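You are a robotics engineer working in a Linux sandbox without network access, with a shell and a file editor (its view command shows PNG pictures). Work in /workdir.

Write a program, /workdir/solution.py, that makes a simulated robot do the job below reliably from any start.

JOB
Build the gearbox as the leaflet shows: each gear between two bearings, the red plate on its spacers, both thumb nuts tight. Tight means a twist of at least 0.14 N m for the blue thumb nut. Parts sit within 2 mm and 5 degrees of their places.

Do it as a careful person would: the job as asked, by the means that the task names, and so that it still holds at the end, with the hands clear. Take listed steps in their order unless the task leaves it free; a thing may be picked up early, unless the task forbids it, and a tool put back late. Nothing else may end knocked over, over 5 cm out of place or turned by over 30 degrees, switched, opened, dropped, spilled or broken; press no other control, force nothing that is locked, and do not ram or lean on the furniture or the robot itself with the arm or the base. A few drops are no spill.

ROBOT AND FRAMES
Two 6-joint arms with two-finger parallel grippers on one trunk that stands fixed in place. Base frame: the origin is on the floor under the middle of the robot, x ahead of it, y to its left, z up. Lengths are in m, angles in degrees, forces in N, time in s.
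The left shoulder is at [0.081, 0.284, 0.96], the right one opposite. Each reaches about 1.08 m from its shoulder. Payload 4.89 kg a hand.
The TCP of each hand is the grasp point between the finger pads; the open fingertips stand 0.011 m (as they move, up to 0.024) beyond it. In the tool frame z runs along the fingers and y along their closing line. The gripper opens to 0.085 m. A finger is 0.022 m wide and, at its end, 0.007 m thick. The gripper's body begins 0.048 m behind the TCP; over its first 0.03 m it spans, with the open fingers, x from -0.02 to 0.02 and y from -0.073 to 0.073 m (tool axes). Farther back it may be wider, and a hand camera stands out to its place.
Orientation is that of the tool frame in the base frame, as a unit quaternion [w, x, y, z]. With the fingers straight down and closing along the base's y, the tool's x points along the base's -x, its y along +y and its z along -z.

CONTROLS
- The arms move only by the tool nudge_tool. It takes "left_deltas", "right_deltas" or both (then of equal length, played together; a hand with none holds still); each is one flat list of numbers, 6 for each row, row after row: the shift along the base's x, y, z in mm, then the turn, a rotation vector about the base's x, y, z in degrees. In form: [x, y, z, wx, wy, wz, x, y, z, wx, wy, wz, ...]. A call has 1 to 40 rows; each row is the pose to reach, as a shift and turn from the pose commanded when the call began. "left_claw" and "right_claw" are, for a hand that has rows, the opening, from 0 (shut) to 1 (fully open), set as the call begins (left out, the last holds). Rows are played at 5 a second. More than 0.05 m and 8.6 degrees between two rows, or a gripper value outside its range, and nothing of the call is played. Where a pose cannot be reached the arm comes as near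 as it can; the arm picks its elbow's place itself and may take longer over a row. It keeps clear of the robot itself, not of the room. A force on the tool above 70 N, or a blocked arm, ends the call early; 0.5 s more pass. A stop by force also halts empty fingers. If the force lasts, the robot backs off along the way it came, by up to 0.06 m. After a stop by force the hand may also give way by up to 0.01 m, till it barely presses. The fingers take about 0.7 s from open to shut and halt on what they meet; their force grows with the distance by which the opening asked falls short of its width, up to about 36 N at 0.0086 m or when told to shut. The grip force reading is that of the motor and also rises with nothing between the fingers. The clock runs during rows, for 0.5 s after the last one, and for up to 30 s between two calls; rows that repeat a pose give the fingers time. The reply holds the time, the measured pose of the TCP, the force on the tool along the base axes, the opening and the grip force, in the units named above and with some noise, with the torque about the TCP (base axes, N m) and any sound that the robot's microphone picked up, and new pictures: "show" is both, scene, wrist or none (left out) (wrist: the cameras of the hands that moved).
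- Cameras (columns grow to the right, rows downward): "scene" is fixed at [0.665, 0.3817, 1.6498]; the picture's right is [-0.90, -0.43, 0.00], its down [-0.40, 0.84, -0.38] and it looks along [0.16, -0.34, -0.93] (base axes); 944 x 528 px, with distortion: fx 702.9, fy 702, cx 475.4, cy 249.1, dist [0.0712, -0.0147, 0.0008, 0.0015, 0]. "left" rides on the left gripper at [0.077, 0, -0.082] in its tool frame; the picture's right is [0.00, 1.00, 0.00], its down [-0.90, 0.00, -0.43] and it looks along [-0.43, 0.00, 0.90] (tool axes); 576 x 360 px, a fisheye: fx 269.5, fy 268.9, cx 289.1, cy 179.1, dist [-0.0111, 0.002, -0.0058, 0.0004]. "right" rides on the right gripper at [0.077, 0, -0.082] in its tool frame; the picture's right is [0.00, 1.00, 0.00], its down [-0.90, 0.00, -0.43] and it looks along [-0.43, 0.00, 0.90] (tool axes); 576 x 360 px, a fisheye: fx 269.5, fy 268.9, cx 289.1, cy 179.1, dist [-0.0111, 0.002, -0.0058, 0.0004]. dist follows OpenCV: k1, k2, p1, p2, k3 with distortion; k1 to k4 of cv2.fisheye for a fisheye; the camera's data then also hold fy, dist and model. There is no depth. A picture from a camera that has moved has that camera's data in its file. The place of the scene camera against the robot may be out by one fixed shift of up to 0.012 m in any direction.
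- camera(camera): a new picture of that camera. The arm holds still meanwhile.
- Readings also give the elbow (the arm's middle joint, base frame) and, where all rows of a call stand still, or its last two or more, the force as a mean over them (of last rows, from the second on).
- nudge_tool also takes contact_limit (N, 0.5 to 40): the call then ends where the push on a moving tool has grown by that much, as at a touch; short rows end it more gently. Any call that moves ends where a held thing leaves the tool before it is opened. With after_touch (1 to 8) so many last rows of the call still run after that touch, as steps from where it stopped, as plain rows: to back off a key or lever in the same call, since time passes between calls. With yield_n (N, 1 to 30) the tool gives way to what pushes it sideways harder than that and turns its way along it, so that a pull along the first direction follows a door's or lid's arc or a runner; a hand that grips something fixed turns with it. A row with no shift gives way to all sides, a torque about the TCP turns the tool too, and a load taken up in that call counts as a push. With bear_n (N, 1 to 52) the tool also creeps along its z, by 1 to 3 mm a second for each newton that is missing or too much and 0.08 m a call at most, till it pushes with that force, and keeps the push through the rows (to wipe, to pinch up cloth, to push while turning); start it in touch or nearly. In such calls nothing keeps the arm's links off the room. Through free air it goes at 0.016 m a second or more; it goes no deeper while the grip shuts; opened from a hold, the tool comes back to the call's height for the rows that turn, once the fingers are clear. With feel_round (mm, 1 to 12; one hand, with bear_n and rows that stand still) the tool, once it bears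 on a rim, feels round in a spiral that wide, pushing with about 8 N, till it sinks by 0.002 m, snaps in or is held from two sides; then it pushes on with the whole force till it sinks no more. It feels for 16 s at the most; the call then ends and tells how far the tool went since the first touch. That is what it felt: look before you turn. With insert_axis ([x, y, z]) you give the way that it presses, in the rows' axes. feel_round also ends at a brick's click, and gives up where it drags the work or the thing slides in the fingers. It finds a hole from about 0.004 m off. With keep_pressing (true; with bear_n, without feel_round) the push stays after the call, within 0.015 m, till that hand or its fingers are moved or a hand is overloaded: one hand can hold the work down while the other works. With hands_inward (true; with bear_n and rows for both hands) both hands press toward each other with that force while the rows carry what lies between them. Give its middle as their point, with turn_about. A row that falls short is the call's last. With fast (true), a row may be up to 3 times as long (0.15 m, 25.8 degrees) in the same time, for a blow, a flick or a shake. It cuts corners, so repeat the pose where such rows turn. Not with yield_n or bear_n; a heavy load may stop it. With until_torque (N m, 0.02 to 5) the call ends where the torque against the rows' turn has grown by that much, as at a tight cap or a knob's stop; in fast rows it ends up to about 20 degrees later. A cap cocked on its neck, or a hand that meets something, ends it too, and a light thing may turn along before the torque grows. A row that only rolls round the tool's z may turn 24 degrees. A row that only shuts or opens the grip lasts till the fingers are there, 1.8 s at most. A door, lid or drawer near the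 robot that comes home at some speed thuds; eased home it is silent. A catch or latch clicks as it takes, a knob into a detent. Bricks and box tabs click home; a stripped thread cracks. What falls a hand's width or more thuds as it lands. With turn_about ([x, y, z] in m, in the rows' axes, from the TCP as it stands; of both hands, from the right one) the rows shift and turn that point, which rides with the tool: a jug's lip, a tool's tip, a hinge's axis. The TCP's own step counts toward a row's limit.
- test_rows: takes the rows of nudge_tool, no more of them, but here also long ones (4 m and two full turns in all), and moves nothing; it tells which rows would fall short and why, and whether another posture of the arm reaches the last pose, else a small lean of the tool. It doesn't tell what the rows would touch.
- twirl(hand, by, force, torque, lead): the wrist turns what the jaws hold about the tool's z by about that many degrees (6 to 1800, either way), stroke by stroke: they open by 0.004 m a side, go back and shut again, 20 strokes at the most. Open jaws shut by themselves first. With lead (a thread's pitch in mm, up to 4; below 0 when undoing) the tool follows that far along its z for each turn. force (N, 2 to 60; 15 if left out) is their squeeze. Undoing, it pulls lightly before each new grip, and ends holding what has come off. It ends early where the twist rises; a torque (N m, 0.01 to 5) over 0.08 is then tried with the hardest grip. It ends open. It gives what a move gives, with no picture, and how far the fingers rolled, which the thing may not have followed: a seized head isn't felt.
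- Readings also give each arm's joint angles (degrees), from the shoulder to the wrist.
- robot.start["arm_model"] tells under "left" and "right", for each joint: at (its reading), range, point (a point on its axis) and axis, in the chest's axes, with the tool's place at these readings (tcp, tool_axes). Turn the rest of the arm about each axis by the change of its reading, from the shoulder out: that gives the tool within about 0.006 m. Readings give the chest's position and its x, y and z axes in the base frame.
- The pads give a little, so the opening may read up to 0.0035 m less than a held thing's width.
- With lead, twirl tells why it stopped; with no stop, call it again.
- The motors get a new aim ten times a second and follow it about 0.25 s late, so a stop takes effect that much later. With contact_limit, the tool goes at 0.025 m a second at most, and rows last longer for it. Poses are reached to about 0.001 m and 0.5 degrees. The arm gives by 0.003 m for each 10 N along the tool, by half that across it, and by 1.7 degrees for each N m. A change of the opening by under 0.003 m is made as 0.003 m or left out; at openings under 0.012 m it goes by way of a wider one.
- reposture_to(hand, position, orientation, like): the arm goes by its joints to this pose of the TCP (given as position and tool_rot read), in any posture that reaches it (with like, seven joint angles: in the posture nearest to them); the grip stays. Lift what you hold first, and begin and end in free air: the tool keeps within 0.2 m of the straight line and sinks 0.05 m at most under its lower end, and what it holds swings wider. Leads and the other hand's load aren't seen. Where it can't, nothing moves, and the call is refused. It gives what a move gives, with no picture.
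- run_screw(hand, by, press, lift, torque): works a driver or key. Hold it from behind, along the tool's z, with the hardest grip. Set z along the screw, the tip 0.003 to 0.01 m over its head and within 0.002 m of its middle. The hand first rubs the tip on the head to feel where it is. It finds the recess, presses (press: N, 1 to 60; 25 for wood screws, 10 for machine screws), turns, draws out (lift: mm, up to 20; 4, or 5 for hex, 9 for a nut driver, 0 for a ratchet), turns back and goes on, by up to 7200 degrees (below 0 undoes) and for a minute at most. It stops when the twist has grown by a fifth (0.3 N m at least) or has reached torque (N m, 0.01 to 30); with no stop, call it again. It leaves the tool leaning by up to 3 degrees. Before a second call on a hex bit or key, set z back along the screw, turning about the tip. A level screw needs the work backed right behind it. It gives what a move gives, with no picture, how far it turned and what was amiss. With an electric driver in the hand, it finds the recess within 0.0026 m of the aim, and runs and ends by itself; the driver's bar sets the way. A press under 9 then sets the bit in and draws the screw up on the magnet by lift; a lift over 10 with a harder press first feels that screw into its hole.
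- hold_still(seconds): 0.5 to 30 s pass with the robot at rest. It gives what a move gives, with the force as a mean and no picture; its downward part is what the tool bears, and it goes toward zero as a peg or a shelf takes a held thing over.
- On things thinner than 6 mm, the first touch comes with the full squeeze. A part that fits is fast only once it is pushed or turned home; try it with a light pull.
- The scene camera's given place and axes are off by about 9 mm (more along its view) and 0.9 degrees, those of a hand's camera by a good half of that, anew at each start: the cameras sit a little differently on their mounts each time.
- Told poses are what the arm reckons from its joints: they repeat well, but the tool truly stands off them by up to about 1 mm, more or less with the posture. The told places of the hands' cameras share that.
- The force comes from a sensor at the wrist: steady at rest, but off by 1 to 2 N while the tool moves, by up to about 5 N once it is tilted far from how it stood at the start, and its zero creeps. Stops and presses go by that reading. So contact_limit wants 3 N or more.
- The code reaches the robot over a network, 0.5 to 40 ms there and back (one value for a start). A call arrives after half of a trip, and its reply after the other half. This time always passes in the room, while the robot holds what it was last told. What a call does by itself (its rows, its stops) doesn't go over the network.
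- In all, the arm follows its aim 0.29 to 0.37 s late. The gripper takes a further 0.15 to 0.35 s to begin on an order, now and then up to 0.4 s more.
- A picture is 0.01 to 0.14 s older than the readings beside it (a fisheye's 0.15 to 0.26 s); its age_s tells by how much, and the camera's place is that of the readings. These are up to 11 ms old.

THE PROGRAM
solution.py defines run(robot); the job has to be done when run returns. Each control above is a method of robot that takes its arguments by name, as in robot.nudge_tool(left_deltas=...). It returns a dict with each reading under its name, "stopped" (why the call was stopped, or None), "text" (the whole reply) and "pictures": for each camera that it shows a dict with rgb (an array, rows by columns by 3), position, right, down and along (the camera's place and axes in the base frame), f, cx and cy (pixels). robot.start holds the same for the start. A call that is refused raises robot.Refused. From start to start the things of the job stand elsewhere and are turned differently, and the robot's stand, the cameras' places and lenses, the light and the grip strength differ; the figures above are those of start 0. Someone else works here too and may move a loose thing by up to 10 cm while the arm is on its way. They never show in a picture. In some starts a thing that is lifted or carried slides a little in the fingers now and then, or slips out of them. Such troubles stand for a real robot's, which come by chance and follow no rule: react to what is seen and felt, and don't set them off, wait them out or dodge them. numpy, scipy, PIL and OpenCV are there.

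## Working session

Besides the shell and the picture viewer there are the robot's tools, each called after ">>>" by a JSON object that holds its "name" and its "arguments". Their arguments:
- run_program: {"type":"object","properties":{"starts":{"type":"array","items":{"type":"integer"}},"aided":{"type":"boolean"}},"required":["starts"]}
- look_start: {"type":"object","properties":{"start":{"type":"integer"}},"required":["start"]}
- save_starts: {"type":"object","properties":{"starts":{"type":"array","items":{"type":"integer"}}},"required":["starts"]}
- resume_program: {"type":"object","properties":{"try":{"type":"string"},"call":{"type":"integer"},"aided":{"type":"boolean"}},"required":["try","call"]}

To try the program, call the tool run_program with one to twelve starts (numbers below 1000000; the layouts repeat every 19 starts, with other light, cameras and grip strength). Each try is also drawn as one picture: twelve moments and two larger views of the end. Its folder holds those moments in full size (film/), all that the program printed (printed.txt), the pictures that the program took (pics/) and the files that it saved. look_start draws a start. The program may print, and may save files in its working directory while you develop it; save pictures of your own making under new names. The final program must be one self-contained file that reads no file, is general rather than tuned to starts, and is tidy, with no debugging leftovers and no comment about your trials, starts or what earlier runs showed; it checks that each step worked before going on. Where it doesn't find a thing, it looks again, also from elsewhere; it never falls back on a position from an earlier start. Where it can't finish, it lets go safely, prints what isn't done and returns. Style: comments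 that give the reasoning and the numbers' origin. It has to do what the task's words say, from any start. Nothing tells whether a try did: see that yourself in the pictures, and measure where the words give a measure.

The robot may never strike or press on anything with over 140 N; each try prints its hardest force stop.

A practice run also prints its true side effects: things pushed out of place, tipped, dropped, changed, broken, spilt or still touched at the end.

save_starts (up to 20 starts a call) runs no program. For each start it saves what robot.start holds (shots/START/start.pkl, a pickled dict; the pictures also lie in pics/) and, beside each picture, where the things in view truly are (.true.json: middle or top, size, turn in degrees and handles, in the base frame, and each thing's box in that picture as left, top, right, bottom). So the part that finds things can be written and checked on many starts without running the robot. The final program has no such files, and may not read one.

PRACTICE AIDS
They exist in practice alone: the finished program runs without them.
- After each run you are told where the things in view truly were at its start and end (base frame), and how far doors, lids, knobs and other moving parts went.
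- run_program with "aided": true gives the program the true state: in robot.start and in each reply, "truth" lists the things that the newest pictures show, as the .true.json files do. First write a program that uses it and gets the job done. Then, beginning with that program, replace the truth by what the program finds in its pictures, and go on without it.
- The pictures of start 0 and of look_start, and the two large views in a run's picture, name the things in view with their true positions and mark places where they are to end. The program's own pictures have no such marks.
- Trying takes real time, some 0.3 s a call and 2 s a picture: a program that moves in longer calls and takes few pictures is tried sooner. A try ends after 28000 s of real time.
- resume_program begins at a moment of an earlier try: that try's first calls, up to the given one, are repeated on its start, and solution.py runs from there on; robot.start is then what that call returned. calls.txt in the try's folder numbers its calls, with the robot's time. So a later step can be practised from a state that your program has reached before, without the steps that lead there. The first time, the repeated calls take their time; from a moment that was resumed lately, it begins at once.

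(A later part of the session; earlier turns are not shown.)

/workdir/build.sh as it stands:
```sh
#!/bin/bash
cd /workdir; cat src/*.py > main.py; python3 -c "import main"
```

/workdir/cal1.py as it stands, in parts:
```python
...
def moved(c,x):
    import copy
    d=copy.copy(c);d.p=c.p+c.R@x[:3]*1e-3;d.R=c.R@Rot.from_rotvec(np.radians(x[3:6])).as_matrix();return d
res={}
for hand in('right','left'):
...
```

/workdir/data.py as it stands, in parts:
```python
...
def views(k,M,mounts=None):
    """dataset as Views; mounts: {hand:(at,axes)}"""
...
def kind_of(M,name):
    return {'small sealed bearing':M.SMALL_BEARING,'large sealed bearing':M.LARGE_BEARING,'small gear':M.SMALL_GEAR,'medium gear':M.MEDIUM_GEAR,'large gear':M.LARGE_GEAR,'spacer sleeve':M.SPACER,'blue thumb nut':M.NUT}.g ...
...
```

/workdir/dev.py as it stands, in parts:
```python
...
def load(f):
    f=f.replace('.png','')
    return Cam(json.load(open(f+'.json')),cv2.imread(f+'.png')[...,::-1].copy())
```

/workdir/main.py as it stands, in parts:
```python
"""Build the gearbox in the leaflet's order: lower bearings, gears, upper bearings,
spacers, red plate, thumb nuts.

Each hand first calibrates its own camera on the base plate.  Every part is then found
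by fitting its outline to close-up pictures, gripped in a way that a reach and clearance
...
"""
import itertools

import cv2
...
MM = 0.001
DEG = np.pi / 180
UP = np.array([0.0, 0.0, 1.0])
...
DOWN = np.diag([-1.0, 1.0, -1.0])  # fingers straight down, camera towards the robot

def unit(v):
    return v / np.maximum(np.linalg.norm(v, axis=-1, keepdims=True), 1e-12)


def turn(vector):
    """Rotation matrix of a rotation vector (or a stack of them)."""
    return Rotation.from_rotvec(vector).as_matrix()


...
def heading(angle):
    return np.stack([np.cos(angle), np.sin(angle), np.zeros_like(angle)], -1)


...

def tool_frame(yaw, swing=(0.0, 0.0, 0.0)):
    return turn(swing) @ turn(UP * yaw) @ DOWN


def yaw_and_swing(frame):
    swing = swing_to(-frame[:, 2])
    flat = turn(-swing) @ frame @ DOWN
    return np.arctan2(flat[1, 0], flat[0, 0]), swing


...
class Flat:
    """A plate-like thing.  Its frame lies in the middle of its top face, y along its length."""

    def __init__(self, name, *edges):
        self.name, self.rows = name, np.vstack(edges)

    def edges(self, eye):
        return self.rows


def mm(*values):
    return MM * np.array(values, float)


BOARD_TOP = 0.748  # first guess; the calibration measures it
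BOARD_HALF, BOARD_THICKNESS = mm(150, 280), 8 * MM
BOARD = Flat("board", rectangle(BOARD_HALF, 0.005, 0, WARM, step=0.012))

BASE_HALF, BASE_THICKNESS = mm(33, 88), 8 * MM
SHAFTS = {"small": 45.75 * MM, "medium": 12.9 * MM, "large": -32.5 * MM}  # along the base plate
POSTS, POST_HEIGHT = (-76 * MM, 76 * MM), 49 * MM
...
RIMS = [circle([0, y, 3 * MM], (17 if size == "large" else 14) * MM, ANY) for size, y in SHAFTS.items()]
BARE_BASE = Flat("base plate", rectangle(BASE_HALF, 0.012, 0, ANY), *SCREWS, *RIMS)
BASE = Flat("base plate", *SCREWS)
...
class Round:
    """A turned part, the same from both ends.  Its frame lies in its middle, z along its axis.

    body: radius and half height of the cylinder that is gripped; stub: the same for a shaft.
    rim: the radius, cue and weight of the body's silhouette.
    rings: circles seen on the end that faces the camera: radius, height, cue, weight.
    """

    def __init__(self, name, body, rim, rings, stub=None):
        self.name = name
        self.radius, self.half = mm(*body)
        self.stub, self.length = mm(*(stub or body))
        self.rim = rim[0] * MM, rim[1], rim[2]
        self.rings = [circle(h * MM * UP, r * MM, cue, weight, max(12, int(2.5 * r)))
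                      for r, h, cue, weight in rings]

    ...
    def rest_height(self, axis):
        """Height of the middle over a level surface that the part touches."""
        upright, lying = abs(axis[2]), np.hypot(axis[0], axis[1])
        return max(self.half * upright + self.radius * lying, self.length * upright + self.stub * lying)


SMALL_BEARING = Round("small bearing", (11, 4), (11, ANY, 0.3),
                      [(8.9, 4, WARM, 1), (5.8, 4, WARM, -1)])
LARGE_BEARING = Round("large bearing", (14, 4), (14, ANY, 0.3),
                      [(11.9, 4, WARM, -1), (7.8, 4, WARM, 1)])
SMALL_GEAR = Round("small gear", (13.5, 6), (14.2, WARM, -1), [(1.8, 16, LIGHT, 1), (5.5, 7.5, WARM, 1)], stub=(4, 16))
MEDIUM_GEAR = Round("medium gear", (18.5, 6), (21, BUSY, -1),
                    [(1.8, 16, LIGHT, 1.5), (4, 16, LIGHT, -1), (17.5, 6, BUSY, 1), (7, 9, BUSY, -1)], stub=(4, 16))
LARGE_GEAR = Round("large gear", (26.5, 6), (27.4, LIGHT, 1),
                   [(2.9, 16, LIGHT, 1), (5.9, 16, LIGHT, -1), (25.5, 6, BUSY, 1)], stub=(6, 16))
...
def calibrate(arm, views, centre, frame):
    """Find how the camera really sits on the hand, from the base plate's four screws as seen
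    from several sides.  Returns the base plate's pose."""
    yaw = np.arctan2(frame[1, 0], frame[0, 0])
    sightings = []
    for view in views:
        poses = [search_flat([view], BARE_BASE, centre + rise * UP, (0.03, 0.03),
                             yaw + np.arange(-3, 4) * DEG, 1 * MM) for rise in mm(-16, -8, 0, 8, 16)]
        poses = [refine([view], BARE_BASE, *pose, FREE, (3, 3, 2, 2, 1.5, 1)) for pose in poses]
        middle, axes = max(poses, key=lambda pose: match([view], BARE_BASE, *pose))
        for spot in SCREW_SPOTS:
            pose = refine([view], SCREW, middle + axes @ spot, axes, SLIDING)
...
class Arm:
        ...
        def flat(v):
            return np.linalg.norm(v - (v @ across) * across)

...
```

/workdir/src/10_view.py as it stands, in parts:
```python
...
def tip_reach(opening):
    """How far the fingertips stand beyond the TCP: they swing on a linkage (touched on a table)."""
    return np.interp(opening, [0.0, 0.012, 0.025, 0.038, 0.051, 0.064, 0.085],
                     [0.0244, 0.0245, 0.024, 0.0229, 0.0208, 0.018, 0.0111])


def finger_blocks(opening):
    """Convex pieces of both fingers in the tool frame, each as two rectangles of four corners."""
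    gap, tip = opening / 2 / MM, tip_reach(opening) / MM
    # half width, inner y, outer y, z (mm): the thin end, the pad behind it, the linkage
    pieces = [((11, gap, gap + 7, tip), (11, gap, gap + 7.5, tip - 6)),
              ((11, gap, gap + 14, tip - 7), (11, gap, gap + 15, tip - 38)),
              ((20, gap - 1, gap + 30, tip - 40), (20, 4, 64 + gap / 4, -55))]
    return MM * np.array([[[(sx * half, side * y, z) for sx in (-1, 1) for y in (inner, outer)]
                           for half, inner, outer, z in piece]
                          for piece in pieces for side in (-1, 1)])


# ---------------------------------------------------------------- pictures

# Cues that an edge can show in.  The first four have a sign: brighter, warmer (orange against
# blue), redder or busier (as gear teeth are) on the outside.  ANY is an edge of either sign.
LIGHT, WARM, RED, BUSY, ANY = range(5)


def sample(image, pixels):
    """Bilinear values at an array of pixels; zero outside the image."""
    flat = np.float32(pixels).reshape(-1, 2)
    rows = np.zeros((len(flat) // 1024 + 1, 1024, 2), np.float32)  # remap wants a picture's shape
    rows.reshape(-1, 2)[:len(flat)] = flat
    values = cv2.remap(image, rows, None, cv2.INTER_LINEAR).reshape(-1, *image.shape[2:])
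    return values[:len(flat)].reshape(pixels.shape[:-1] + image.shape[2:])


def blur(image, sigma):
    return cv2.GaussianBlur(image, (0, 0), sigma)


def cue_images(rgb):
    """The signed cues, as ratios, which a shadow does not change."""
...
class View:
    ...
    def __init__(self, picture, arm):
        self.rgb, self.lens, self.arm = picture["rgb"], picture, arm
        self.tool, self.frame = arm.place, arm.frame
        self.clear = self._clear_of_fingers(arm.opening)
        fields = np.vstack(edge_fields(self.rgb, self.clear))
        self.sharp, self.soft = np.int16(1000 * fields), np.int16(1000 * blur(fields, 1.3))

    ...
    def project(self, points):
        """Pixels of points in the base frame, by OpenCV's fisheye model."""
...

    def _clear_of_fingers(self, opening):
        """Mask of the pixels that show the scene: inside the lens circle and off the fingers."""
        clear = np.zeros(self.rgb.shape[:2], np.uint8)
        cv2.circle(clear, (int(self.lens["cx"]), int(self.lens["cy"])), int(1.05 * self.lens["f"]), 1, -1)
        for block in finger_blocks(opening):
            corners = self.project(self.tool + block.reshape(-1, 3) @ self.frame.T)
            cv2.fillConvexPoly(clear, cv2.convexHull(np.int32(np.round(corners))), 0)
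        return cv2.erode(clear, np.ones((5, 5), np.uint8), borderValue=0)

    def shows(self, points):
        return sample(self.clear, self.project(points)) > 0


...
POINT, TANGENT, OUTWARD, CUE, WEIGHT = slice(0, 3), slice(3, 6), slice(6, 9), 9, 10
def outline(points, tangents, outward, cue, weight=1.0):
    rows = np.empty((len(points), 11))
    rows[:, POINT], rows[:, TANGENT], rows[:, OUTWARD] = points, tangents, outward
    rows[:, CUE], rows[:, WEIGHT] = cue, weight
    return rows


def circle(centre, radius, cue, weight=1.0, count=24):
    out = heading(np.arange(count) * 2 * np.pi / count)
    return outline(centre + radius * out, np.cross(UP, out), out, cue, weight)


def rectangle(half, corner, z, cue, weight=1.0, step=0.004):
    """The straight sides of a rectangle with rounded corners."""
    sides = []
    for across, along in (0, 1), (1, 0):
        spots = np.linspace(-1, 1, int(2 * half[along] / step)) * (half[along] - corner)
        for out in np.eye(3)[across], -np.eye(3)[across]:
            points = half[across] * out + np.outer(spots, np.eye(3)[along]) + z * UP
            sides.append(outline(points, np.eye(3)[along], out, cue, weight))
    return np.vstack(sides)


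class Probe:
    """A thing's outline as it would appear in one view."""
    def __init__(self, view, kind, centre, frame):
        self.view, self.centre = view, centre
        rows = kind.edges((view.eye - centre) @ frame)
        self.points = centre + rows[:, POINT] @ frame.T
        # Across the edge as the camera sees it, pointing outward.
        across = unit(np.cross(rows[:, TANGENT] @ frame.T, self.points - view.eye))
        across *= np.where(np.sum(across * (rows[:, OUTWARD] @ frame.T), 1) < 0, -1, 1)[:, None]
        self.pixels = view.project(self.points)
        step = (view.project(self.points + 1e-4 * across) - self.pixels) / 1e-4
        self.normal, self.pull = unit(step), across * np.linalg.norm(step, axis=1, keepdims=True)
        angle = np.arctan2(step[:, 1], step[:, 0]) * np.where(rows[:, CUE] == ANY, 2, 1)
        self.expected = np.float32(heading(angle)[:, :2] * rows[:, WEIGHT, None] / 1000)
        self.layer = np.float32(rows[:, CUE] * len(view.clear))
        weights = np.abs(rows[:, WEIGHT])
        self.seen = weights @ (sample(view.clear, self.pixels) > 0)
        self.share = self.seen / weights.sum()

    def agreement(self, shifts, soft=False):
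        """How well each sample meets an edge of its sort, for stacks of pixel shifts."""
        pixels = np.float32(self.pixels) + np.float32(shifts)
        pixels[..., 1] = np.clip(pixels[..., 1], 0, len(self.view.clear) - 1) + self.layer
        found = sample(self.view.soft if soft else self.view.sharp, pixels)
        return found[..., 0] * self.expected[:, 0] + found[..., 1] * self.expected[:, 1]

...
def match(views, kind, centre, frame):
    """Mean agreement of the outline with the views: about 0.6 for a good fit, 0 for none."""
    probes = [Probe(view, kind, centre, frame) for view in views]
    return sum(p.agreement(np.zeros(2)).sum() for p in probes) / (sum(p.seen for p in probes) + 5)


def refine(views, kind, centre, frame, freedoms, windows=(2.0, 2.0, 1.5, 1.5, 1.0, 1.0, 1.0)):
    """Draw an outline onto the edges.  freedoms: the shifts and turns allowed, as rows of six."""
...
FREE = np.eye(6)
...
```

View /workdir/v/a.png

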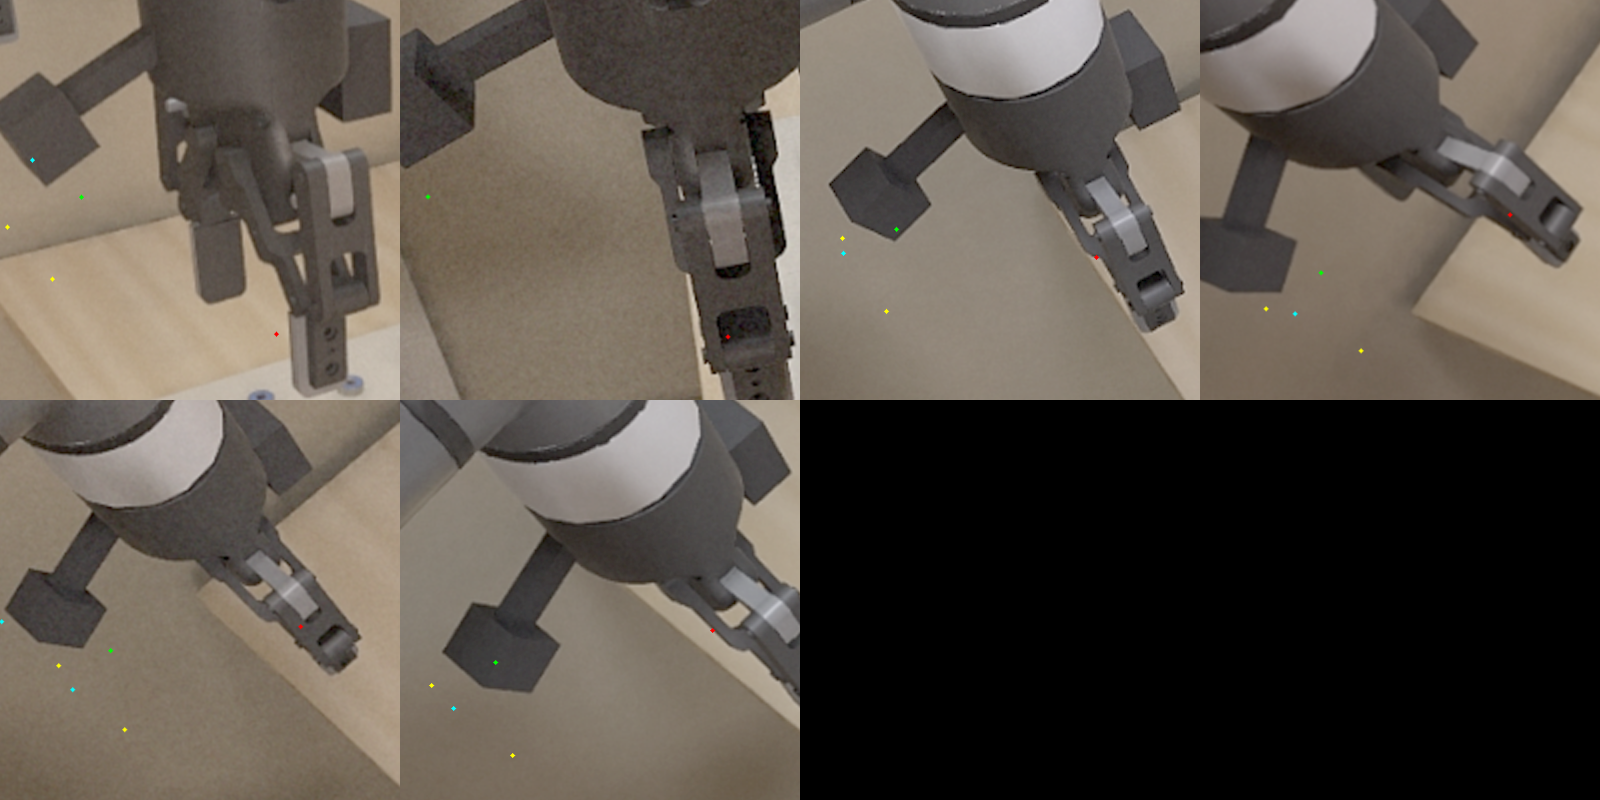

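```bash
cd /workdir; python3 - <<'E'
s=open('/workdir/src/00_head.py').read()
s=s.replace('import itertools\n','import copy\nimport itertools\n')
s=s.replace('''def unit(v):''','''def mm(*values):
    return MM * np.array(values, float)


def grid(*axes):
    """All combinations of the values on the axes, one to a row."""
    return np.array(list(itertools.product(*axes)), float)


def unit(v):''')
s=s.replace('''def tool_frame(''','''def tilt_of(frame):
    """Angle between a part's axis and the vertical, whichever end is up."""
    return np.arccos(min(1.0, abs(frame[2, 2])))


def yaw_of(frame):
    return np.arctan2(frame[1, 0], frame[0, 0])


def tool_frame(''')
s=s.replace('''    flat = turn(-swing) @ frame @ DOWN
    return np.arctan2(flat[1, 0], flat[0, 0]), swing''','''    return yaw_of(turn(-swing) @ frame @ DOWN), swing''')
open('/workdir/src/00_head.py','w').write(s)

s=open('/workdir/src/10_view.py').read()
a=s.index('    def _clear_of_fingers');b=s.index('    def shows')
s=s[:a]+'''    def _mask(self, blocks):
        for block in blocks:
            corners = cv2.convexHull(np.int32(np.round(self.project(block))))
            cv2.fillConvexPoly(self.clear, corners, 0)
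            cv2.polylines(self.clear, [corners], True, 0, 4)

    def without(self, things):
        """The same view, less what these things cover."""
        view = copy.copy(self)
        view.clear = self.clear.copy()
        view._mask(block for thing in things for block in thing.blocks())
        return view

'''+s[b:]
s=s.replace('''        self.clear = self._clear_of_fingers(arm.opening)
''','''        # The pixels that show the scene: inside the lens's circle and off the fingers.
        self.clear = np.zeros(self.rgb.shape[:2], np.uint8)
        cv2.circle(self.clear, (int(picture["cx"]), int(picture["cy"])), int(1.04 * picture["f"]), 1, -1)
        self.clear[[0, 1, -2, -1]] = 0
        self._mask(self.tool + finger_blocks(arm.opening) @ self.frame.T)
''')
s=s.replace('''        self.expected = np.float32(heading(angle)[:, :2] * rows[:, WEIGHT, None] / 1000)
        self.layer = np.float32(rows[:, CUE] * len(view.clear))
        weights = np.abs(rows[:, WEIGHT])
        self.seen = weights @ (sample(view.clear, self.pixels) > 0)
        self.share = self.seen / weights.sum()
''','''        weights = rows[:, WEIGHT] * sample(view.clear, self.pixels)
        self.expected = np.float32(heading(angle)[:, :2] * weights[:, None] / 1000)
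        self.layer = np.float32(rows[:, CUE] * len(view.clear))
        self.seen = np.abs(weights).sum()
''')
a=s.index('def finger_blocks');b=s.index('# ---------------------------------------------------------------- pictures')
s=s[:a]+'''def finger_blocks(opening):
    """Convex pieces of both fingers in the tool frame, by their eight corners."""
    gap, tip = opening / 2 / MM, tip_reach(opening) / MM
    # Each between two cross-sections (half width, inner y, outer y, z in mm):
    # the thin end, the pad behind it, the linkage.
    pieces = [((11, gap, gap + 7, tip), (11, gap, gap + 7, tip - 6)),
              ((11, gap, gap + 14, tip - 7), (11, gap, gap + 14, tip - 38)),
              ((19, gap + 1, gap + 24, tip - 39), (19, 8, 58 + gap / 3, -58))]
    return MM * np.array([[(sx * half, side * y, z) for half, inner, outer, z in piece
                           for sx in (-1, 1) for y in (inner, outer)]
                          for piece in pieces for side in (-1, 1)])


def spread(corners, step):
    """Points all through a block given by eight corners, at most step apart."""
    points = corners.reshape(2, 2, 2, 3)
    for _ in range(3):
        count = int(np.linalg.norm(points[1] - points[0], axis=-1).max() / step) + 2
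        points = np.moveaxis(np.linspace(points[0], points[1], count), 0, 2)
    return points.reshape(-1, 3)


def box(xs, ys, zs):
    return MM * grid(xs, ys, zs)


# Behind the fingers, in the tool frame: knuckles, body and wrist, camera, cable plug.
HAND = np.vstack([spread(block, 0.016) for block in (
    box((-20, 20), (-73, 73), (-78, -48)), box((-40, 40), (-40, 40), (-200, -78)),
    box((60, 105), (-22, 22), (-125, -72)), box((-62, -30), (-18, 18), (-140, -90)))])


'''+s[b:]
open('/workdir/src/10_view.py','w').write(s)
E
cat > src/20_kit.py <<'E'
# ---------------------------------------------------------------- the kit (sizes measured on its parts)

def column(x, y, radius, bottom, top):
    """Corners of an upright prism around a circle (mm)."""
    ring = radius * heading(np.arange(16) * np.pi / 8) + [x, y, 0]
    return MM * np.vstack([ring + bottom * UP, ring + top * UP])


class Flat:
    """A plate-like thing.  Its frame lies in the middle of its top face, y along its length."""

    def __init__(self, name, edges, blocks=()):
        self.name, self.rows, self.blocks = name, np.vstack(edges), blocks

    def edges(self, eye):
        return self.rows


class Round:
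    """A turned part, the same from both ends.  Its frame lies in its middle, z along its axis.

    body: radius and half height of the cylinder that is gripped (mm); stub: the same of a shaft.
    rims: the body's silhouette as it shows in a cue: radius, half height, cue, weight.
    rings: circles on the end that faces the camera: radius, height, cue, weight.
    usual: what match() gives for a clear sight of it.
    """

    def __init__(self, name, body, rims, rings, usual, stub=None):
        self.name, self.usual = name, usual
        self.radius, self.half = mm(*body)
        self.stub, self.length = mm(*(stub or body))
        self.blocks = [column(0, 0, r, -h, h) for r, h in {body, stub or body}]
        self.rims = [(r * MM, h * MM, circle(np.zeros(3), r * MM, cue, weight))
                     for r, h, cue, weight in rims]
        self.rings = [circle(h * MM * UP, r * MM, cue, weight) for r, h, cue, weight in rings]

    def edges(self, eye):
        end = np.array([1, 1, 1 if eye[2] > 0 else -1])
        eye = eye * end
        aside, bearing = np.hypot(*eye[:2]), np.arctan2(eye[1], eye[0])
        slant = np.arctan2(aside, eye[2])
        rows = list(self.rings) if slant < 70 * DEG else []
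        for radius, half, ring in self.rims:
            for face in 1, -1:  # a face's edge is silhouette where just one of face and wall is seen
                shown = (ring[:, OUTWARD] @ eye > radius) != (face * eye[2] > half)
                rows.append(ring[shown] + face * half * np.eye(11)[2])
            count = int(half * np.sin(slant) / (1.25 * MM))
            if aside > radius and count:
                heights = ((np.arange(count) + 0.5) / count * 2 - 1) * half
                rows += [outline(radius * out + np.outer(heights, UP), UP, out, *ring[0, CUE:])
                         for out in heading(bearing + np.arccos(radius / aside) * np.array([-1, 1]))]
        rows = np.vstack(rows)
        rows[:, :CUE] *= np.tile(end, 3)
        return rows

    def rest_height(self, axis):
        """Height of the middle over a level surface that the part touches."""
        upright, lying = abs(axis[2]), np.hypot(axis[0], axis[1])
        return max(self.half * upright + self.radius * lying, self.length * upright + self.stub * lying)


class Thing:
    def __init__(self, kind, centre, frame):
        self.kind, self.centre, self.frame = kind, centre, frame

    def point(self, local):
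        return self.centre + local @ self.frame.T

    def blocks(self):
        return [self.point(block) for block in self.kind.blocks]


SMALL_BEARING = Round("small bearing", (11, 4), [(11, 4, ANY, 0.3)],
                      [(8.9, 4, WARM, 1), (5.8, 4, WARM, -1)], 0.72)
LARGE_BEARING = Round("large bearing", (14, 4), [(14, 4, ANY, 0.3)],
                      [(11.9, 4, WARM, -1), (7.8, 4, WARM, 1)], 0.75)
SMALL_GEAR = Round("small gear", (13.5, 6), [(14.2, 6, WARM, -1)],
                   [(1.8, 16, LIGHT, 1), (6.1, 7.5, WARM, 1)], 0.74, stub=(4, 16))
MEDIUM_GEAR = Round("medium gear", (18.5, 6), [(20.8, 6, BUSY, -1)],
                    [(1.8, 16, LIGHT, 1.5), (4, 16, LIGHT, -1), (7.3, 9, BUSY, -1), (17.5, 6, BUSY, 1)],
                    0.48, stub=(4, 16))
LARGE_GEAR = Round("large gear", (26.5, 6), [(27.4, 6, LIGHT, 1)],
                   [(2.9, 16, LIGHT, 1), (5.9, 16, LIGHT, -1)], 0.68, stub=(6, 16))
SPACER = Round("spacer", (7, 14), [(6.7, 14, LIGHT, 1)], [(3.1, 14, LIGHT, 0.7)], 0.74)
NUT = Round("thumb nut", (11, 7), [(10.8, 6.5, LIGHT, 0.6), (10.3, 6, WARM, 0.6)],
            [(3, 7, LIGHT, 1)], 0.7)

SHAFTS = {"large": -32.5, "medium": 12.9, "small": 45.75}  # mm along the base plate
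POSTS, POST_HEIGHT = (-76, 76), 49
POCKETS = [(y, 14 if size == "large" else 11) for size, y in SHAFTS.items()]  # place, radius

BOARD_TOP, BOARD_THICKNESS = 0.748, 8 * MM  # the height is a first guess; a touch measures it
BOARD = Flat("board", [rectangle(mm(150, 280), 5 * MM, WARM, step=0.012)],
             [box((-150, 150), (-280, 280), (-8, 0))])
# Built into the board: rails under the red plate, stands for the gears, pegs for the spacers.
FIXTURES = Flat("fixtures", [BOARD.rows],
                [box((-115, -55), (y - 4, y + 4), (0, 8)) for y in (-62, 62)]
                + [column(85, y, r, 0, 10) for y, r in ((-170, 10), (155, 8), (225, 8))]
                + [column(-75, y, 2.5, 0, 14) for y in (-160, -220)])

BASE_THICKNESS = 8 * MM
SCREW_SPOTS = MM * grid((-24, 24), (-66, 66), [0.5])
SCREW = Flat("screw", [circle(np.zeros(3), 2.6 * MM, LIGHT)])
SCREWS = [circle(spot, 2.6 * MM, LIGHT) for spot in SCREW_SPOTS]
BASE = Flat("base plate",
            [rectangle(mm(33, 88), 12 * MM, ANY), *SCREWS,
             *[circle(mm(0, y, 3), (r + 3) * MM, ANY) for y, r in POCKETS]],
            [box((-33, 33), (-88, 88), (-8, 0)), *[column(0, y, r + 4, 0, 4) for y, r in POCKETS],
             *[column(0, y, 3.5, 0, POST_HEIGHT) for y in POSTS]])

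PLATE = Flat("red plate",
             [rectangle(mm(22, 88), 12 * MM, RED, -1),
              *[circle(mm(0, y, 0), (r - 2.3) * MM, RED) for y, r in POCKETS],
              *[circle(mm(0, y, 0), 3.6 * MM, RED) for y in POSTS]],
             [box((-22, 22), (-88, 88), (-9, 0))])


# ---------------------------------------------------------------- what stands where

class Terrain:
    """A height map, one cell a millimetre, of the table and the things given."""

    ORIGIN, CELLS = np.array([0.35, -0.8]), (950, 1600)

    def __init__(self, board, things):
        self.table = board.centre[2] - BOARD_THICKNESS
        self.heights = np.full(self.CELLS, self.table, np.float32)
        # Keep out behind the board, where the leaflet leans back at up to 70 degrees, and
        # half a metre to either side, where a wall or other things may stand.
        blocks = [board.point(box((178 + h / 2.75, 900), (-900, 900), [h + 12])) for h in range(0, 300, 10)]
        blocks += [board.point(box((-200, 900), (500 * side, 900 * side), [300])) for side in (-1, 1)]
        blocks += [block for thing in (board, *things) for block in thing.blocks()]
        for block in sorted(blocks, key=lambda b: b[:, 2].max()):
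            cells = np.int32(np.round((block[:, :2] - self.ORIGIN) / MM))[:, ::-1].copy()
            cv2.fillConvexPoly(self.heights, cv2.convexHull(cells), float(block[:, 2].max()))
        self.grown = {0: self.heights}

    def height(self, points, margin=0):
        """The highest top within margin (whole mm) of each point."""
        if margin not in self.grown:
            disc = cv2.getStructuringElement(cv2.MORPH_ELLIPSE, (2 * margin + 1,) * 2)
            self.grown[margin] = cv2.dilate(self.heights, disc)
        cells = np.int32((points[..., :2] - self.ORIGIN) / MM + 0.5).clip(0, np.array(self.CELLS) - 1)
        return self.grown[margin][cells[..., 0], cells[..., 1]]

    def gap(self, points, margin):
        """Least height of the points over the map, taken over the last but one axis."""
        return (points[..., 2] - self.height(points, margin)).min(-1)


# ---------------------------------------------------------------- finding parts

# Axes that a loose part may have, about 15 degrees apart over a half sphere.
LEANS = [turn(tilt * DEG * heading(k * 2 * np.pi / count * (0.5 if tilt == 90 else 1)))
         for tilt, count in ((15, 6), (30, 12), (45, 17), (60, 20), (75, 23), (90, 12))
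         for k in range(count)]


def nearest_views(views, point, count=4):
    return sorted((view for view in views if view.shows(point)),
                  key=lambda view: np.linalg.norm(view.eye - point))[:count]


def scan(views, kind, centre, frame, shifts):
    """A coarse match() for many shifts of one pose."""
    total, seen = np.zeros(len(shifts)), 5.0
    for view in views:
        probe = Probe(view, kind, centre, frame)
        moved = view.project(centre + shifts) - view.project(centre)
        total += probe.agreement(moved[:, None], soft=True).sum(1)
        seen += probe.seen
    return total / seen


def locate(views, kind, near, ground):
    """The round part that best explains the views within about 12 mm of near, and how well
    (1 is usual).  Leaning and lying poses are tried unless it clearly stands upright."""
    shifts = MM * grid(range(-12, 13, 2), range(-12, 13, 2), (-8, -4, 0, 4, 8))
    floor = np.r_[near[:2], ground.height(near)]

    def best(frames, freedoms, count):
        tries = []
        for frame in frames:
            centre = floor + kind.rest_height(frame[:, 2]) * UP
            scores = scan(views, kind, centre, frame, shifts)
            tries.append((scores.max(), centre + shifts[scores.argmax()], frame))
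        tries.sort(key=lambda t: -t[0])
        poses = [refine(views, kind, centre, frame, freedoms) for _, centre, frame in tries[:count]]
        return max(((match(views, kind, *pose) / kind.usual, pose) for pose in poses), key=lambda t: t[0])

    quality, pose = best([np.eye(3)], FREE[:3], 1)
    free, leaning = best([np.eye(3)] + (LEANS if quality < 0.9 else []), FREE, 4)
    if free > quality + 0.06 and tilt_of(leaning[1]) > 5 * DEG:
        quality, pose = free, leaning
    return Thing(kind, *pose), quality


def candidates(views, kind, board, ground):
    """Places on and around the board that look most like an upright part of this kind, best first."""
    tile = MM * grid(np.arange(-28.75, 30, 2.5), np.arange(-28.75, 30, 2.5), [0])
    spots, scores = [], []
    for middle in board.point(MM * grid(range(-210, 181, 60), range(-390, 391, 60), [0])):
        points = middle + tile
        points[:, 2] = ground.height(points) + kind.length
        spots.append(points)
        scores.append(scan(nearest_views(views, middle), kind, middle, np.eye(3), points - middle))
    spots, scores = np.vstack(spots), np.concatenate(scores)
    while scores.max() > 0:
        spot = spots[scores.argmax()]
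        yield spot, scores.max()
        scores[np.linalg.norm((spots - spot)[:, :2], axis=1) < kind.radius + 6 * MM] = 0


E
python3 - <<'E'
s=open('/workdir/src/10_view.py').read()
s=s.replace('''def circle(centre, radius, cue, weight=1.0, count=24):
''','''def circle(centre, radius, cue, weight=1.0):
    count = max(14, int(2.5 * radius / MM))
''')
s=s.replace("def rectangle(half, corner, z, cue,","def rectangle(half, corner, cue,").replace(" + z * UP\n","\n")
open('/workdir/src/10_view.py','w').write(s)
s=open('/workdir/src/25_cal.py').read()
s=s.replace('BARE_BASE','BASE').replace("np.arctan2(frame[1, 0], frame[0, 0])","yaw_of(frame)")
open('/workdir/src/25_cal.py','w').write(s)
E
./build.sh; python3 t_rad.py | head -12; cat > t_find.py <<'E'
import data,main as M,numpy as np,cv2,time,pickle,sys
from main import *
MT=pickle.load(open('mounts.pkl','rb'))
for k in map(int,sys.argv[1:]):
    T,b,V,arms=data.views(k,M,MT[k]);t0=time.time()
    vs=[v for v in V if v.tag in('overview','survey','cal')]
    board=Thing(BOARD,b,np.eye(3));ground=Terrain(board,[]);found=[Thing(BASE,b+[.035,0,.008],np.eye(3))]
    line=''
    for kind,n in((SMALL_GEAR,1),(LARGE_BEARING,2),(NUT,2),(SMALL_BEARING,4),(LARGE_GEAR,1),(SPACER,2),(MEDIUM_GEAR,1)):
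        line+=' |'+kind.name[:1]+kind.name.split()[-1][:1]
        tr=[t for t in T if data.kind_of(M,t['name']) is kind]
        for spot,s in itertools.islice(candidates(vs,kind,board,ground),n+1):
            th,q=locate(nearest_views(vs,spot),kind,spot,ground)
            t=min(tr,key=lambda t:np.linalg.norm(t['centre']-th.centre));e=np.linalg.norm(t['centre']-th.centre)/MM
            dt=tilt_of(th.frame)/DEG-t['tilt']
            line+=' %.2f'%q+('x' if e>12 else '' if e<1.6 and abs(dt)<4 else '(%.1f,%d)'%(e,dt))
    print(k,line,'%.0fs'%(time.time()-t0),flush=True)
E
export OMP_NUM_THREADS=1 OPENBLAS_NUM_THREADS=1; python3 t_find.py 0 1 2 3 4 5 6 7 8 9 > v/f1.txt & python3 t_find.py 10 11 12 13 14 15 16 17 18 > v/f2.txt; wait; cat v/f1.txt v/f2.txt
```

```text
thumb nut 38 bias [-0.45  0.01] sd [0.3 0.2] max [1.08 0.49] match 0.66 min 0.60
spacer 72 bias [-0.04  0.08] sd [0.34 0.24] max [0.92 0.73] match 0.74 min 0.66
large bearing 19 bias [-0.02  0.04] sd [0.27 0.12] max [0.66 0.26] match 0.76 min 0.73
large gear 32 bias [ 0.21 -0.05] sd [0.3  0.22] max [0.77 0.68] match 0.68 min 0.61
medium gear 38 bias [-0.02  0.08] sd [0.24 0.22] max [0.58 0.67] match 0.49 min 0.36
small bearing 19 bias [0.07 0.14] sd [0.22 0.24] max [0.46 0.57] match 0.72 min 0.68
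small gear 34 bias [-0.2   0.07] sd [0.31 0.26] max [0.92 0.56] match 0.76 min 0.72
thumb nut 3.0 7.0 0 peak at +0.0: 0.76 [0.25 0.47 0.68 0.76 0.67 0.45 0.23]
thumb nut 10.8 6.5 0 peak at -0.3: 0.76 [0.3  0.57 0.74 0.72 0.55 0.35 0.19]
thumb nut 10.8 -6.5 0 peak at -1.0: 0.63 [0.54 0.63 0.58 0.44 0.31 0.26 0.27]
thumb nut 10.8 side 0 peak at +0.5: 0.70 [0.08 0.21 0.4  0.6  0.7  0.62 0.44]
thumb nut 10.3 6.0 1 peak at +0.3: 0.91 [0.47 0.6  0.76 0.88 0.9  0.8  0.63]
0  |sg 0.80 0.55x |lb 1.05 0.74 0.41x |tn 1.01 1.01 0.74x |sb 0.94 0.80 0.55x 0.54x 0.68 |lg 0.83(2.0,0) 0.43x |ss 0.93x 0.98 0.46x |mg 0.63x 0.58x 12s
1  |sg 0.85 0.66x |lb 0.85 0.80 0.35x |tn 0.95 0.96 0.81x |sb 0.94 0.95 0.81 0.48x 0.76 |lg 0.67 0.37x |ss 0.99x 0.95 0.99x |mg 0.51 0.84x 11s
2  |sg 0.83 0.61x |lb 0.95 0.88 0.40x |tn 1.06 1.04 0.59x |sb 1.02 0.90 0.91 0.52x 0.52x |lg 0.70 0.39x |ss 1.06 0.96 0.42x |mg 0.49 0.56x 12s
3  |sg 0.79 0.67x |lb 0.88 0.79 0.43x |tn 1.01 0.98 0.60x |sb 1.01 0.86 0.55x 0.79(2.0,0) 0.52x |lg 0.62(4.6,-11) 0.41x |ss 1.01x 0.91 1.01x |mg 0.90x 0.75x 12s
4  |sg 0.78(2.0,1) 0.68x |lb 0.84 0.86(1.7,0) 0.55x |tn 0.92 0.96 0.65x |sb 1.04 0.95 0.87(1.7,0) 0.52x 0.83(2.0,0) |lg 0.65(6.1,14) 0.39x |ss 0.79 0.93(1.8,-10) 0.46x |mg 0.50 0.95x 12s
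5  |sg 0.83(3.2,16) 0.67x |lb 0.86 0.85(1.6,0) 0.48x |tn 1.06(1.7,0) 1.01(1.7,0) 0.67x |sb 0.97 0.83(1.7,0) 0.77(2.6,0) 0.56x 0.77(1.7,0) |lg 0.68(4.1,15) 0.39x |ss 0.90(3.1,0) 0.81(2.3,0) 0.46x |mg 0.39x 0.89x 12s
10  |sg 0.79 0.52x |lb 0.99 0.89(1.9,0) 0.43x |tn 1.03 1.04 0.52x |sb 0.93(1.8,0) 0.57x 0.60x 0.75 0.61 |lg 0.80(6.1,14) 0.51x |ss 0.86 0.61x 0.49x |mg 0.87x 1.14x 11s
11  |sg 0.88 0.53x |lb 1.06 0.90 0.28x |tn 1.04 1.05 0.59x |sb 0.99 0.58x 0.83 0.55x 0.76 |lg 0.72(1.7,0) 0.45x |ss 0.94x 0.87 0.71x |mg 1.27x 0.48 11s
12  |sg 0.81 0.66x |lb 0.97 0.88 0.30x |tn 0.96 0.94 0.63x |sb 1.00 0.85 0.83 0.84 0.49x |lg 0.70 0.42x |ss 1.00(2.0,0) 0.94 0.59x |mg 0.49 0.88x 11s
13  |sg 0.86(4.1,14) 0.63x |lb 1.03 0.96 0.40x |tn 1.04 1.03 0.69x |sb 0.93 0.99 0.81 0.91 0.56x |lg 0.75 0.51x |ss 1.03 0.72x 0.50x |mg 0.65(10.7,18) 0.78x 11s
14  |sg 0.79 0.46x |lb 0.97 0.88 0.45x |tn 1.02 1.02 0.52x |sb 0.82 0.98 0.54x 0.54x 0.82 |lg 0.73 0.35x |ss 0.85 0.44x 0.49x |mg 0.53 0.96x 12s
15  |sg 0.77(4.1,16) 0.40x |lb 0.86 0.76(1.8,0) 0.38x |tn 0.78 0.81 0.75x |sb 0.87(1.6,0) 0.54x 0.53x 0.69(1.8,0) 0.63 |lg 0.58(4.8,11) 0.30x |ss 0.95x 0.78(3.0,0) 0.57x |mg 0.62x 0.95x 13s
16  |sg 0.90(2.4,6) 0.55x |lb 0.93(2.2,0) 0.86(1.6,0) 0.25x |tn 0.96 0.94 0.66x |sb 0.93(1.6,0) 0.95 0.50x 0.80(1.8,0) 0.53x |lg 0.75(2.3,0) 0.35x |ss 1.01 0.90(2.2,0) 0.64x |mg 0.84x 0.61x 10s
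17  |sg 0.86 0.61x |lb 0.97 0.91 0.41x |tn 0.98 1.00 0.57x |sb 1.03 1.01 0.53x 0.85(2.0,0) 0.55x |lg 0.73 0.35x |ss 1.00 1.00x 0.56x |mg 1.45x 0.79x 9s
18  |sg 0.75 0.54x |lb 0.97 0.87 0.65x |tn 1.01 1.01 0.59x |sb 0.98 0.84 0.55x 0.81 0.52x |lg 0.60(5.1,-14) 0.30x |ss 0.94 1.01 0.45x |mg 0.54 1.14x 11sTraceback (most recent call last):
  File "/workdir/t_find.py", line 13, in <module>
    th,q=locate(nearest_views(vs,spot),kind,spot,ground)
         ~~~~~~^^^^^^^^^^^^^^^^^^^^^^^^^^^^^^^^^^^^^^^^^
  File "/workdir/main.py", line 522, in locate
    quality, pose = best([np.eye(3)], FREE[:3], 1)
                    ~~~~^^^^^^^^^^^^^^^^^^^^^^^^^^
  File "/workdir/main.py", line 519, in best
    poses = [refine(views, kind, centre, frame, freedoms) for _, centre, frame in tries[:count]]
             ~~~~~~^^^^^^^^^^^^^^^^^^^^^^^^^^^^^^^^^^^^^^
  File "/workdir/main.py", line 294, in refine
    step = np.linalg.solve(freedoms @ matrix @ freedoms.T, freedoms @ vector) @ freedoms
                                                           ~~~~~~~~~^~~~~~~~
ValueError: matmul: Input operand 1 does not have enough dimensions (has 0, gufunc core with signature (n?,k),(k,m?)->(n?,m?) requires 1)
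```

```bash
cd /workdir; cat runs/007_start1/solution.py | head -50; cut -c1-700 runs/007_start1/printed.txt | tail -12; tail -12 runs/007_start1/calls.txt | cut -c1-200; cat xlib.py | tail -32
```

```text
import sys; sys.path.insert(0,'/workdir')
from xlib import *
def run(robot):
    r=H(robot,'right');l=H(robot,'left')
    r.go([0.72,-0.3,0.98],quiet=True)
    R=Rz(-20)@Ry(-12)@DOWN
    z=R[:,2]
    G=np.array([0.908,0.04,0.758])
    P=G-z*0.020
    l.go([0.80,0.1,0.9],R,claw=0.45)
    l.go(P-z*0.07,hold=2,show='wrist')
    l.go(P,step=0.015,hold=1)
    l.go(P,claw=0,hold=1)
    l.go(P-z*0.09,hold=2,show='wrist')
    T=np.r_[site(l,0.076),0.805+0.010+0.008]-z*0.020
    l.go(T+[0,0,0.03]);l.go(T,hold=2,show='wrist')
    l.go(T-[0,0,0.02],step=0.002,contact_limit=4)
    print('nut bottom',(l.p+z*0.020)[2]-0.010)
    l.go(l.cp,claw=0.4,hold=2)
    l.go(l.cp+[0,0,0.03],hold=1);l.cp=l.p.copy()
    S=site(l,0.076)
    o=l.go([*S,0.87],DOWN,hold=2,show='both')
    print([t for t in o['truth'] if 'nut' in t['name']])
    l.go([*S,0.8035+0.024],DOWN,step=0.01,hold=1)
    for i in range(4):
        o=robot.twirl(hand='left',by=720,force=15,torque=0.2,lead=1.0)
        print(o['text'].split('\n')[1:6],[x for x in o['text'].split('\n') if not x.startswith(('t:','left_','right_','chest'))],o['t'],o['left_joint angles'])
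        print({k:v for k,v in o.items() if not k.startswith(('left_','right_','chest','text','truth'))})
        if o['stopped']:break
    l.upd(o);l.cp=l.p.copy();l.cR=l.R.copy()
    l.go(l.cp+[0,0,0.05],hold=2,show='both')
l [0.8243 0.0763 0.87  ] err [-0.4 -0.3  0. ] [ 0.1 -0.1  0. ] [-0.2, -0.1, -0.1] 0.0344 0.0 260.0 []
[{'name': 'blue thumb nut', 'centre': [0.824, 0.076, 0.806], 'size': [0.022, 0.022, 0.014], 'yaw': -91.0, 'tilt': 0, 'foot_top_z': [0.799, 0.813]}, {'name': 'blue thumb nut', 'centre': [0.903, -0.029, 0.755], 'size': [0.022, 0.022, 0.014], 'yaw': -57.0, 'tilt': 0, 'foot_top_z': [0.748, 0.762]}]
l [0.8243 0.0763 0.8275] err [ 0.2 -0.6 -0.3] [ 0.1 -0.1 -0.1] [-0.3, 0.5, 0.9] 0.0344 0.1 261.8 []
['left_position: [0.8238, 0.0764, 0.8265]', 'left_tool_rot: [0.003, 0.0, 1.0, 0.001]', 'left_ft_force: [-0.3, 0.2, -0.1]', 'left_mean force: [-0.25, 0.18, 0.08]', 'left_wrist_torque: [-0.03, -0.03, 0.01]'] ['fingers rolled: 720.0', 'strokes: 6'] 312.4 [15.1, 56.5, 0.0, 52.4, 109.2, 90.2, 15.1]
{'stopped': None, 't': 312.4, 'fingers rolled': 720.0, 'strokes': 6, 'pictures': {}}
['left_position: [0.8232, 0.0769, 0.8252]', 'left_tool_rot: [0.007, 0.001, 1.0, 0.002]', 'left_ft_force: [-1.0, 0.0, 0.0]', 'left_mean force: [-0.81, 0.1, 0.14]', 'left_wrist_torque: [-0.01, -0.12, 0.0]'] ['fingers rolled: 720.0', 'strokes: 6'] 363.6 [15.1, 56.3, 0.0, 53.0, 110.0, 90.4, 15.0]
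{'stopped': None, 't': 363.6, 'fingers rolled': 720.0, 'strokes': 6, 'pictures': {}}
['left_position: [0.8227, 0.0773, 0.8234]', 'left_tool_rot: [0.007, -0.002, 1.0, 0.002]', 'left_ft_force: [-0.5, 0.1, -0.2]', 'left_mean force: [-0.2, 0.05, -0.12]', 'left_wrist_torque: [-0.03, -0.06, 0.0]'] ['fingers rolled: 720.0', 'strokes: 6'] 415.9 [15.1, 56.3, 0.0, 53.4, 110.3, 90.4, 15.3]
{'stopped': None, 't': 415.9, 'fingers rolled': 720.0, 'strokes': 6, 'pictures': {}}
['left_position: [0.8227, 0.0773, 0.8234]', 'left_tool_rot: [0.007, 0.168, 0.986, 0.001]', 'left_ft_force: [0.0, 0.1, -0.2]', 'left_mean force: [-0.03, 0.13, -0.17]', 'left_wrist_torque: [-0.03, 0.01, 0.01]'] ['fingers rolled: 10.0', 'strokes: 2', 'stopped: the twist at the wrist rose to the torque asked for'] 429.0 [15.0, 56.2, 0.0, 53.6, 110.6, 90.1, -4.4]
{'stopped': 'the twist at the wrist rose to the torque asked for', 't': 429.0, 'fingers rolled': 10.0, 'strokes': 2, 'pictures': {}}
l [0.8227 0.0773 0.8734] err [-0.4 -0.2 -0. ] [0. 0. 0.] [0.1, 0.5, 0.0] 0.0328 0.1 430.4 []
131 251.5 s nudge_tool
132 252.9 s nudge_tool
133 255.5 s nudge_tool
134 257.1 s nudge_tool
135 258.3 s nudge_tool
136 260.0 s nudge_tool
137 261.8 s nudge_tool
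138 312.4 s twirl
139 363.6 s twirl
140 415.9 s twirl
141 429.0 s twirl
142 430.4 s nudge_tool
        n=int(max(1,np.ceil(np.linalg.norm(d)/step),np.ceil(np.linalg.norm(w)/8)))
        rows=[np.r_[d*1000,w]*(i+1)/n for i in range(n)]+[np.r_[d*1000,w]]*hold
        a={s.n+'_deltas':[float(x) for x in np.ravel(rows)]}
        if claw is not None:a[s.n+'_claw']=claw
        o=s.r.nudge_tool(**a,**k);s.upd(o)
        s.cp=np.array(p,float);s.cR=R
        snd=[l for l in o['text'].split('\n') if not l.startswith(('t:','left','right','chest'))]
        if not quiet: print(s.n[0],np.round(p,4),'err',np.round((s.p-s.cp)*1000,1),np.round(Rot.from_matrix(s.R@s.cR.T).as_rotvec(degrees=True),1),o[s.n+'_ft_force'],o[s.n+'_finger_gap'],o[s.n+'_grip_force'],o['t'],[x[:110] for x in snd])
        if o['stopped'] or 'bear_n' in k: s.cp=s.p.copy()
        if o.get('pictures'): s.keep(o)
        return o
    def keep(s,o):
        LOG.append({k:v for k,v in o.items()});pickle.dump(LOG,open('log.pkl','wb'))
    def pic(s,name=None):
        o=s.r.camera(camera=name or s.n);s.keep(o);return o
def tip(g): return np.interp(g,[0,.012,.025,.038,.051,.064,.085],[.024,.0246,.024,.0229,.0208,.018,.0111])
C={'right':np.array([824.49,0.91])*1e-3,'left':np.array([824.7,0.33])*1e-3}
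def site(h,s): return C[h.n]+s*np.array([-0.0052,1])
def pick(h,xy,d,ztip,R):
    h.go([*xy,0.88],R,claw=min(1,(d+0.014)/0.085),quiet=True)
    h.go([*xy,ztip+tip(d)],R,step=0.015,hold=1,quiet=True)
    h.go(h.cp,claw=0,hold=1)
    h.go([*xy,0.88],R,quiet=True)
def place(h,xy,d,ztip,R,above=0.012,show='none',lim=6):
    h.go([*xy,0.88],R,quiet=True)
    h.go([*xy,ztip+tip(d)+above],R,step=0.02,hold=1,quiet=True)
    h.go([*xy,ztip+tip(d)-0.006],R,step=0.002,contact_limit=lim)
    print('   tip z at touch',round(h.p[2]-tip(d),4),'expected',ztip)
    h.go(h.cp,claw=(d+0.010)/0.085,hold=2,quiet=True)
    h.go(h.cp+[0,0,0.03],hold=1);h.cp=h.p.copy()
    h.go([*xy,0.87],R,show=show,hold=2,quiet=True)
RL=Rz(-90)@DOWN;RR=Rz(90)@DOWN
```

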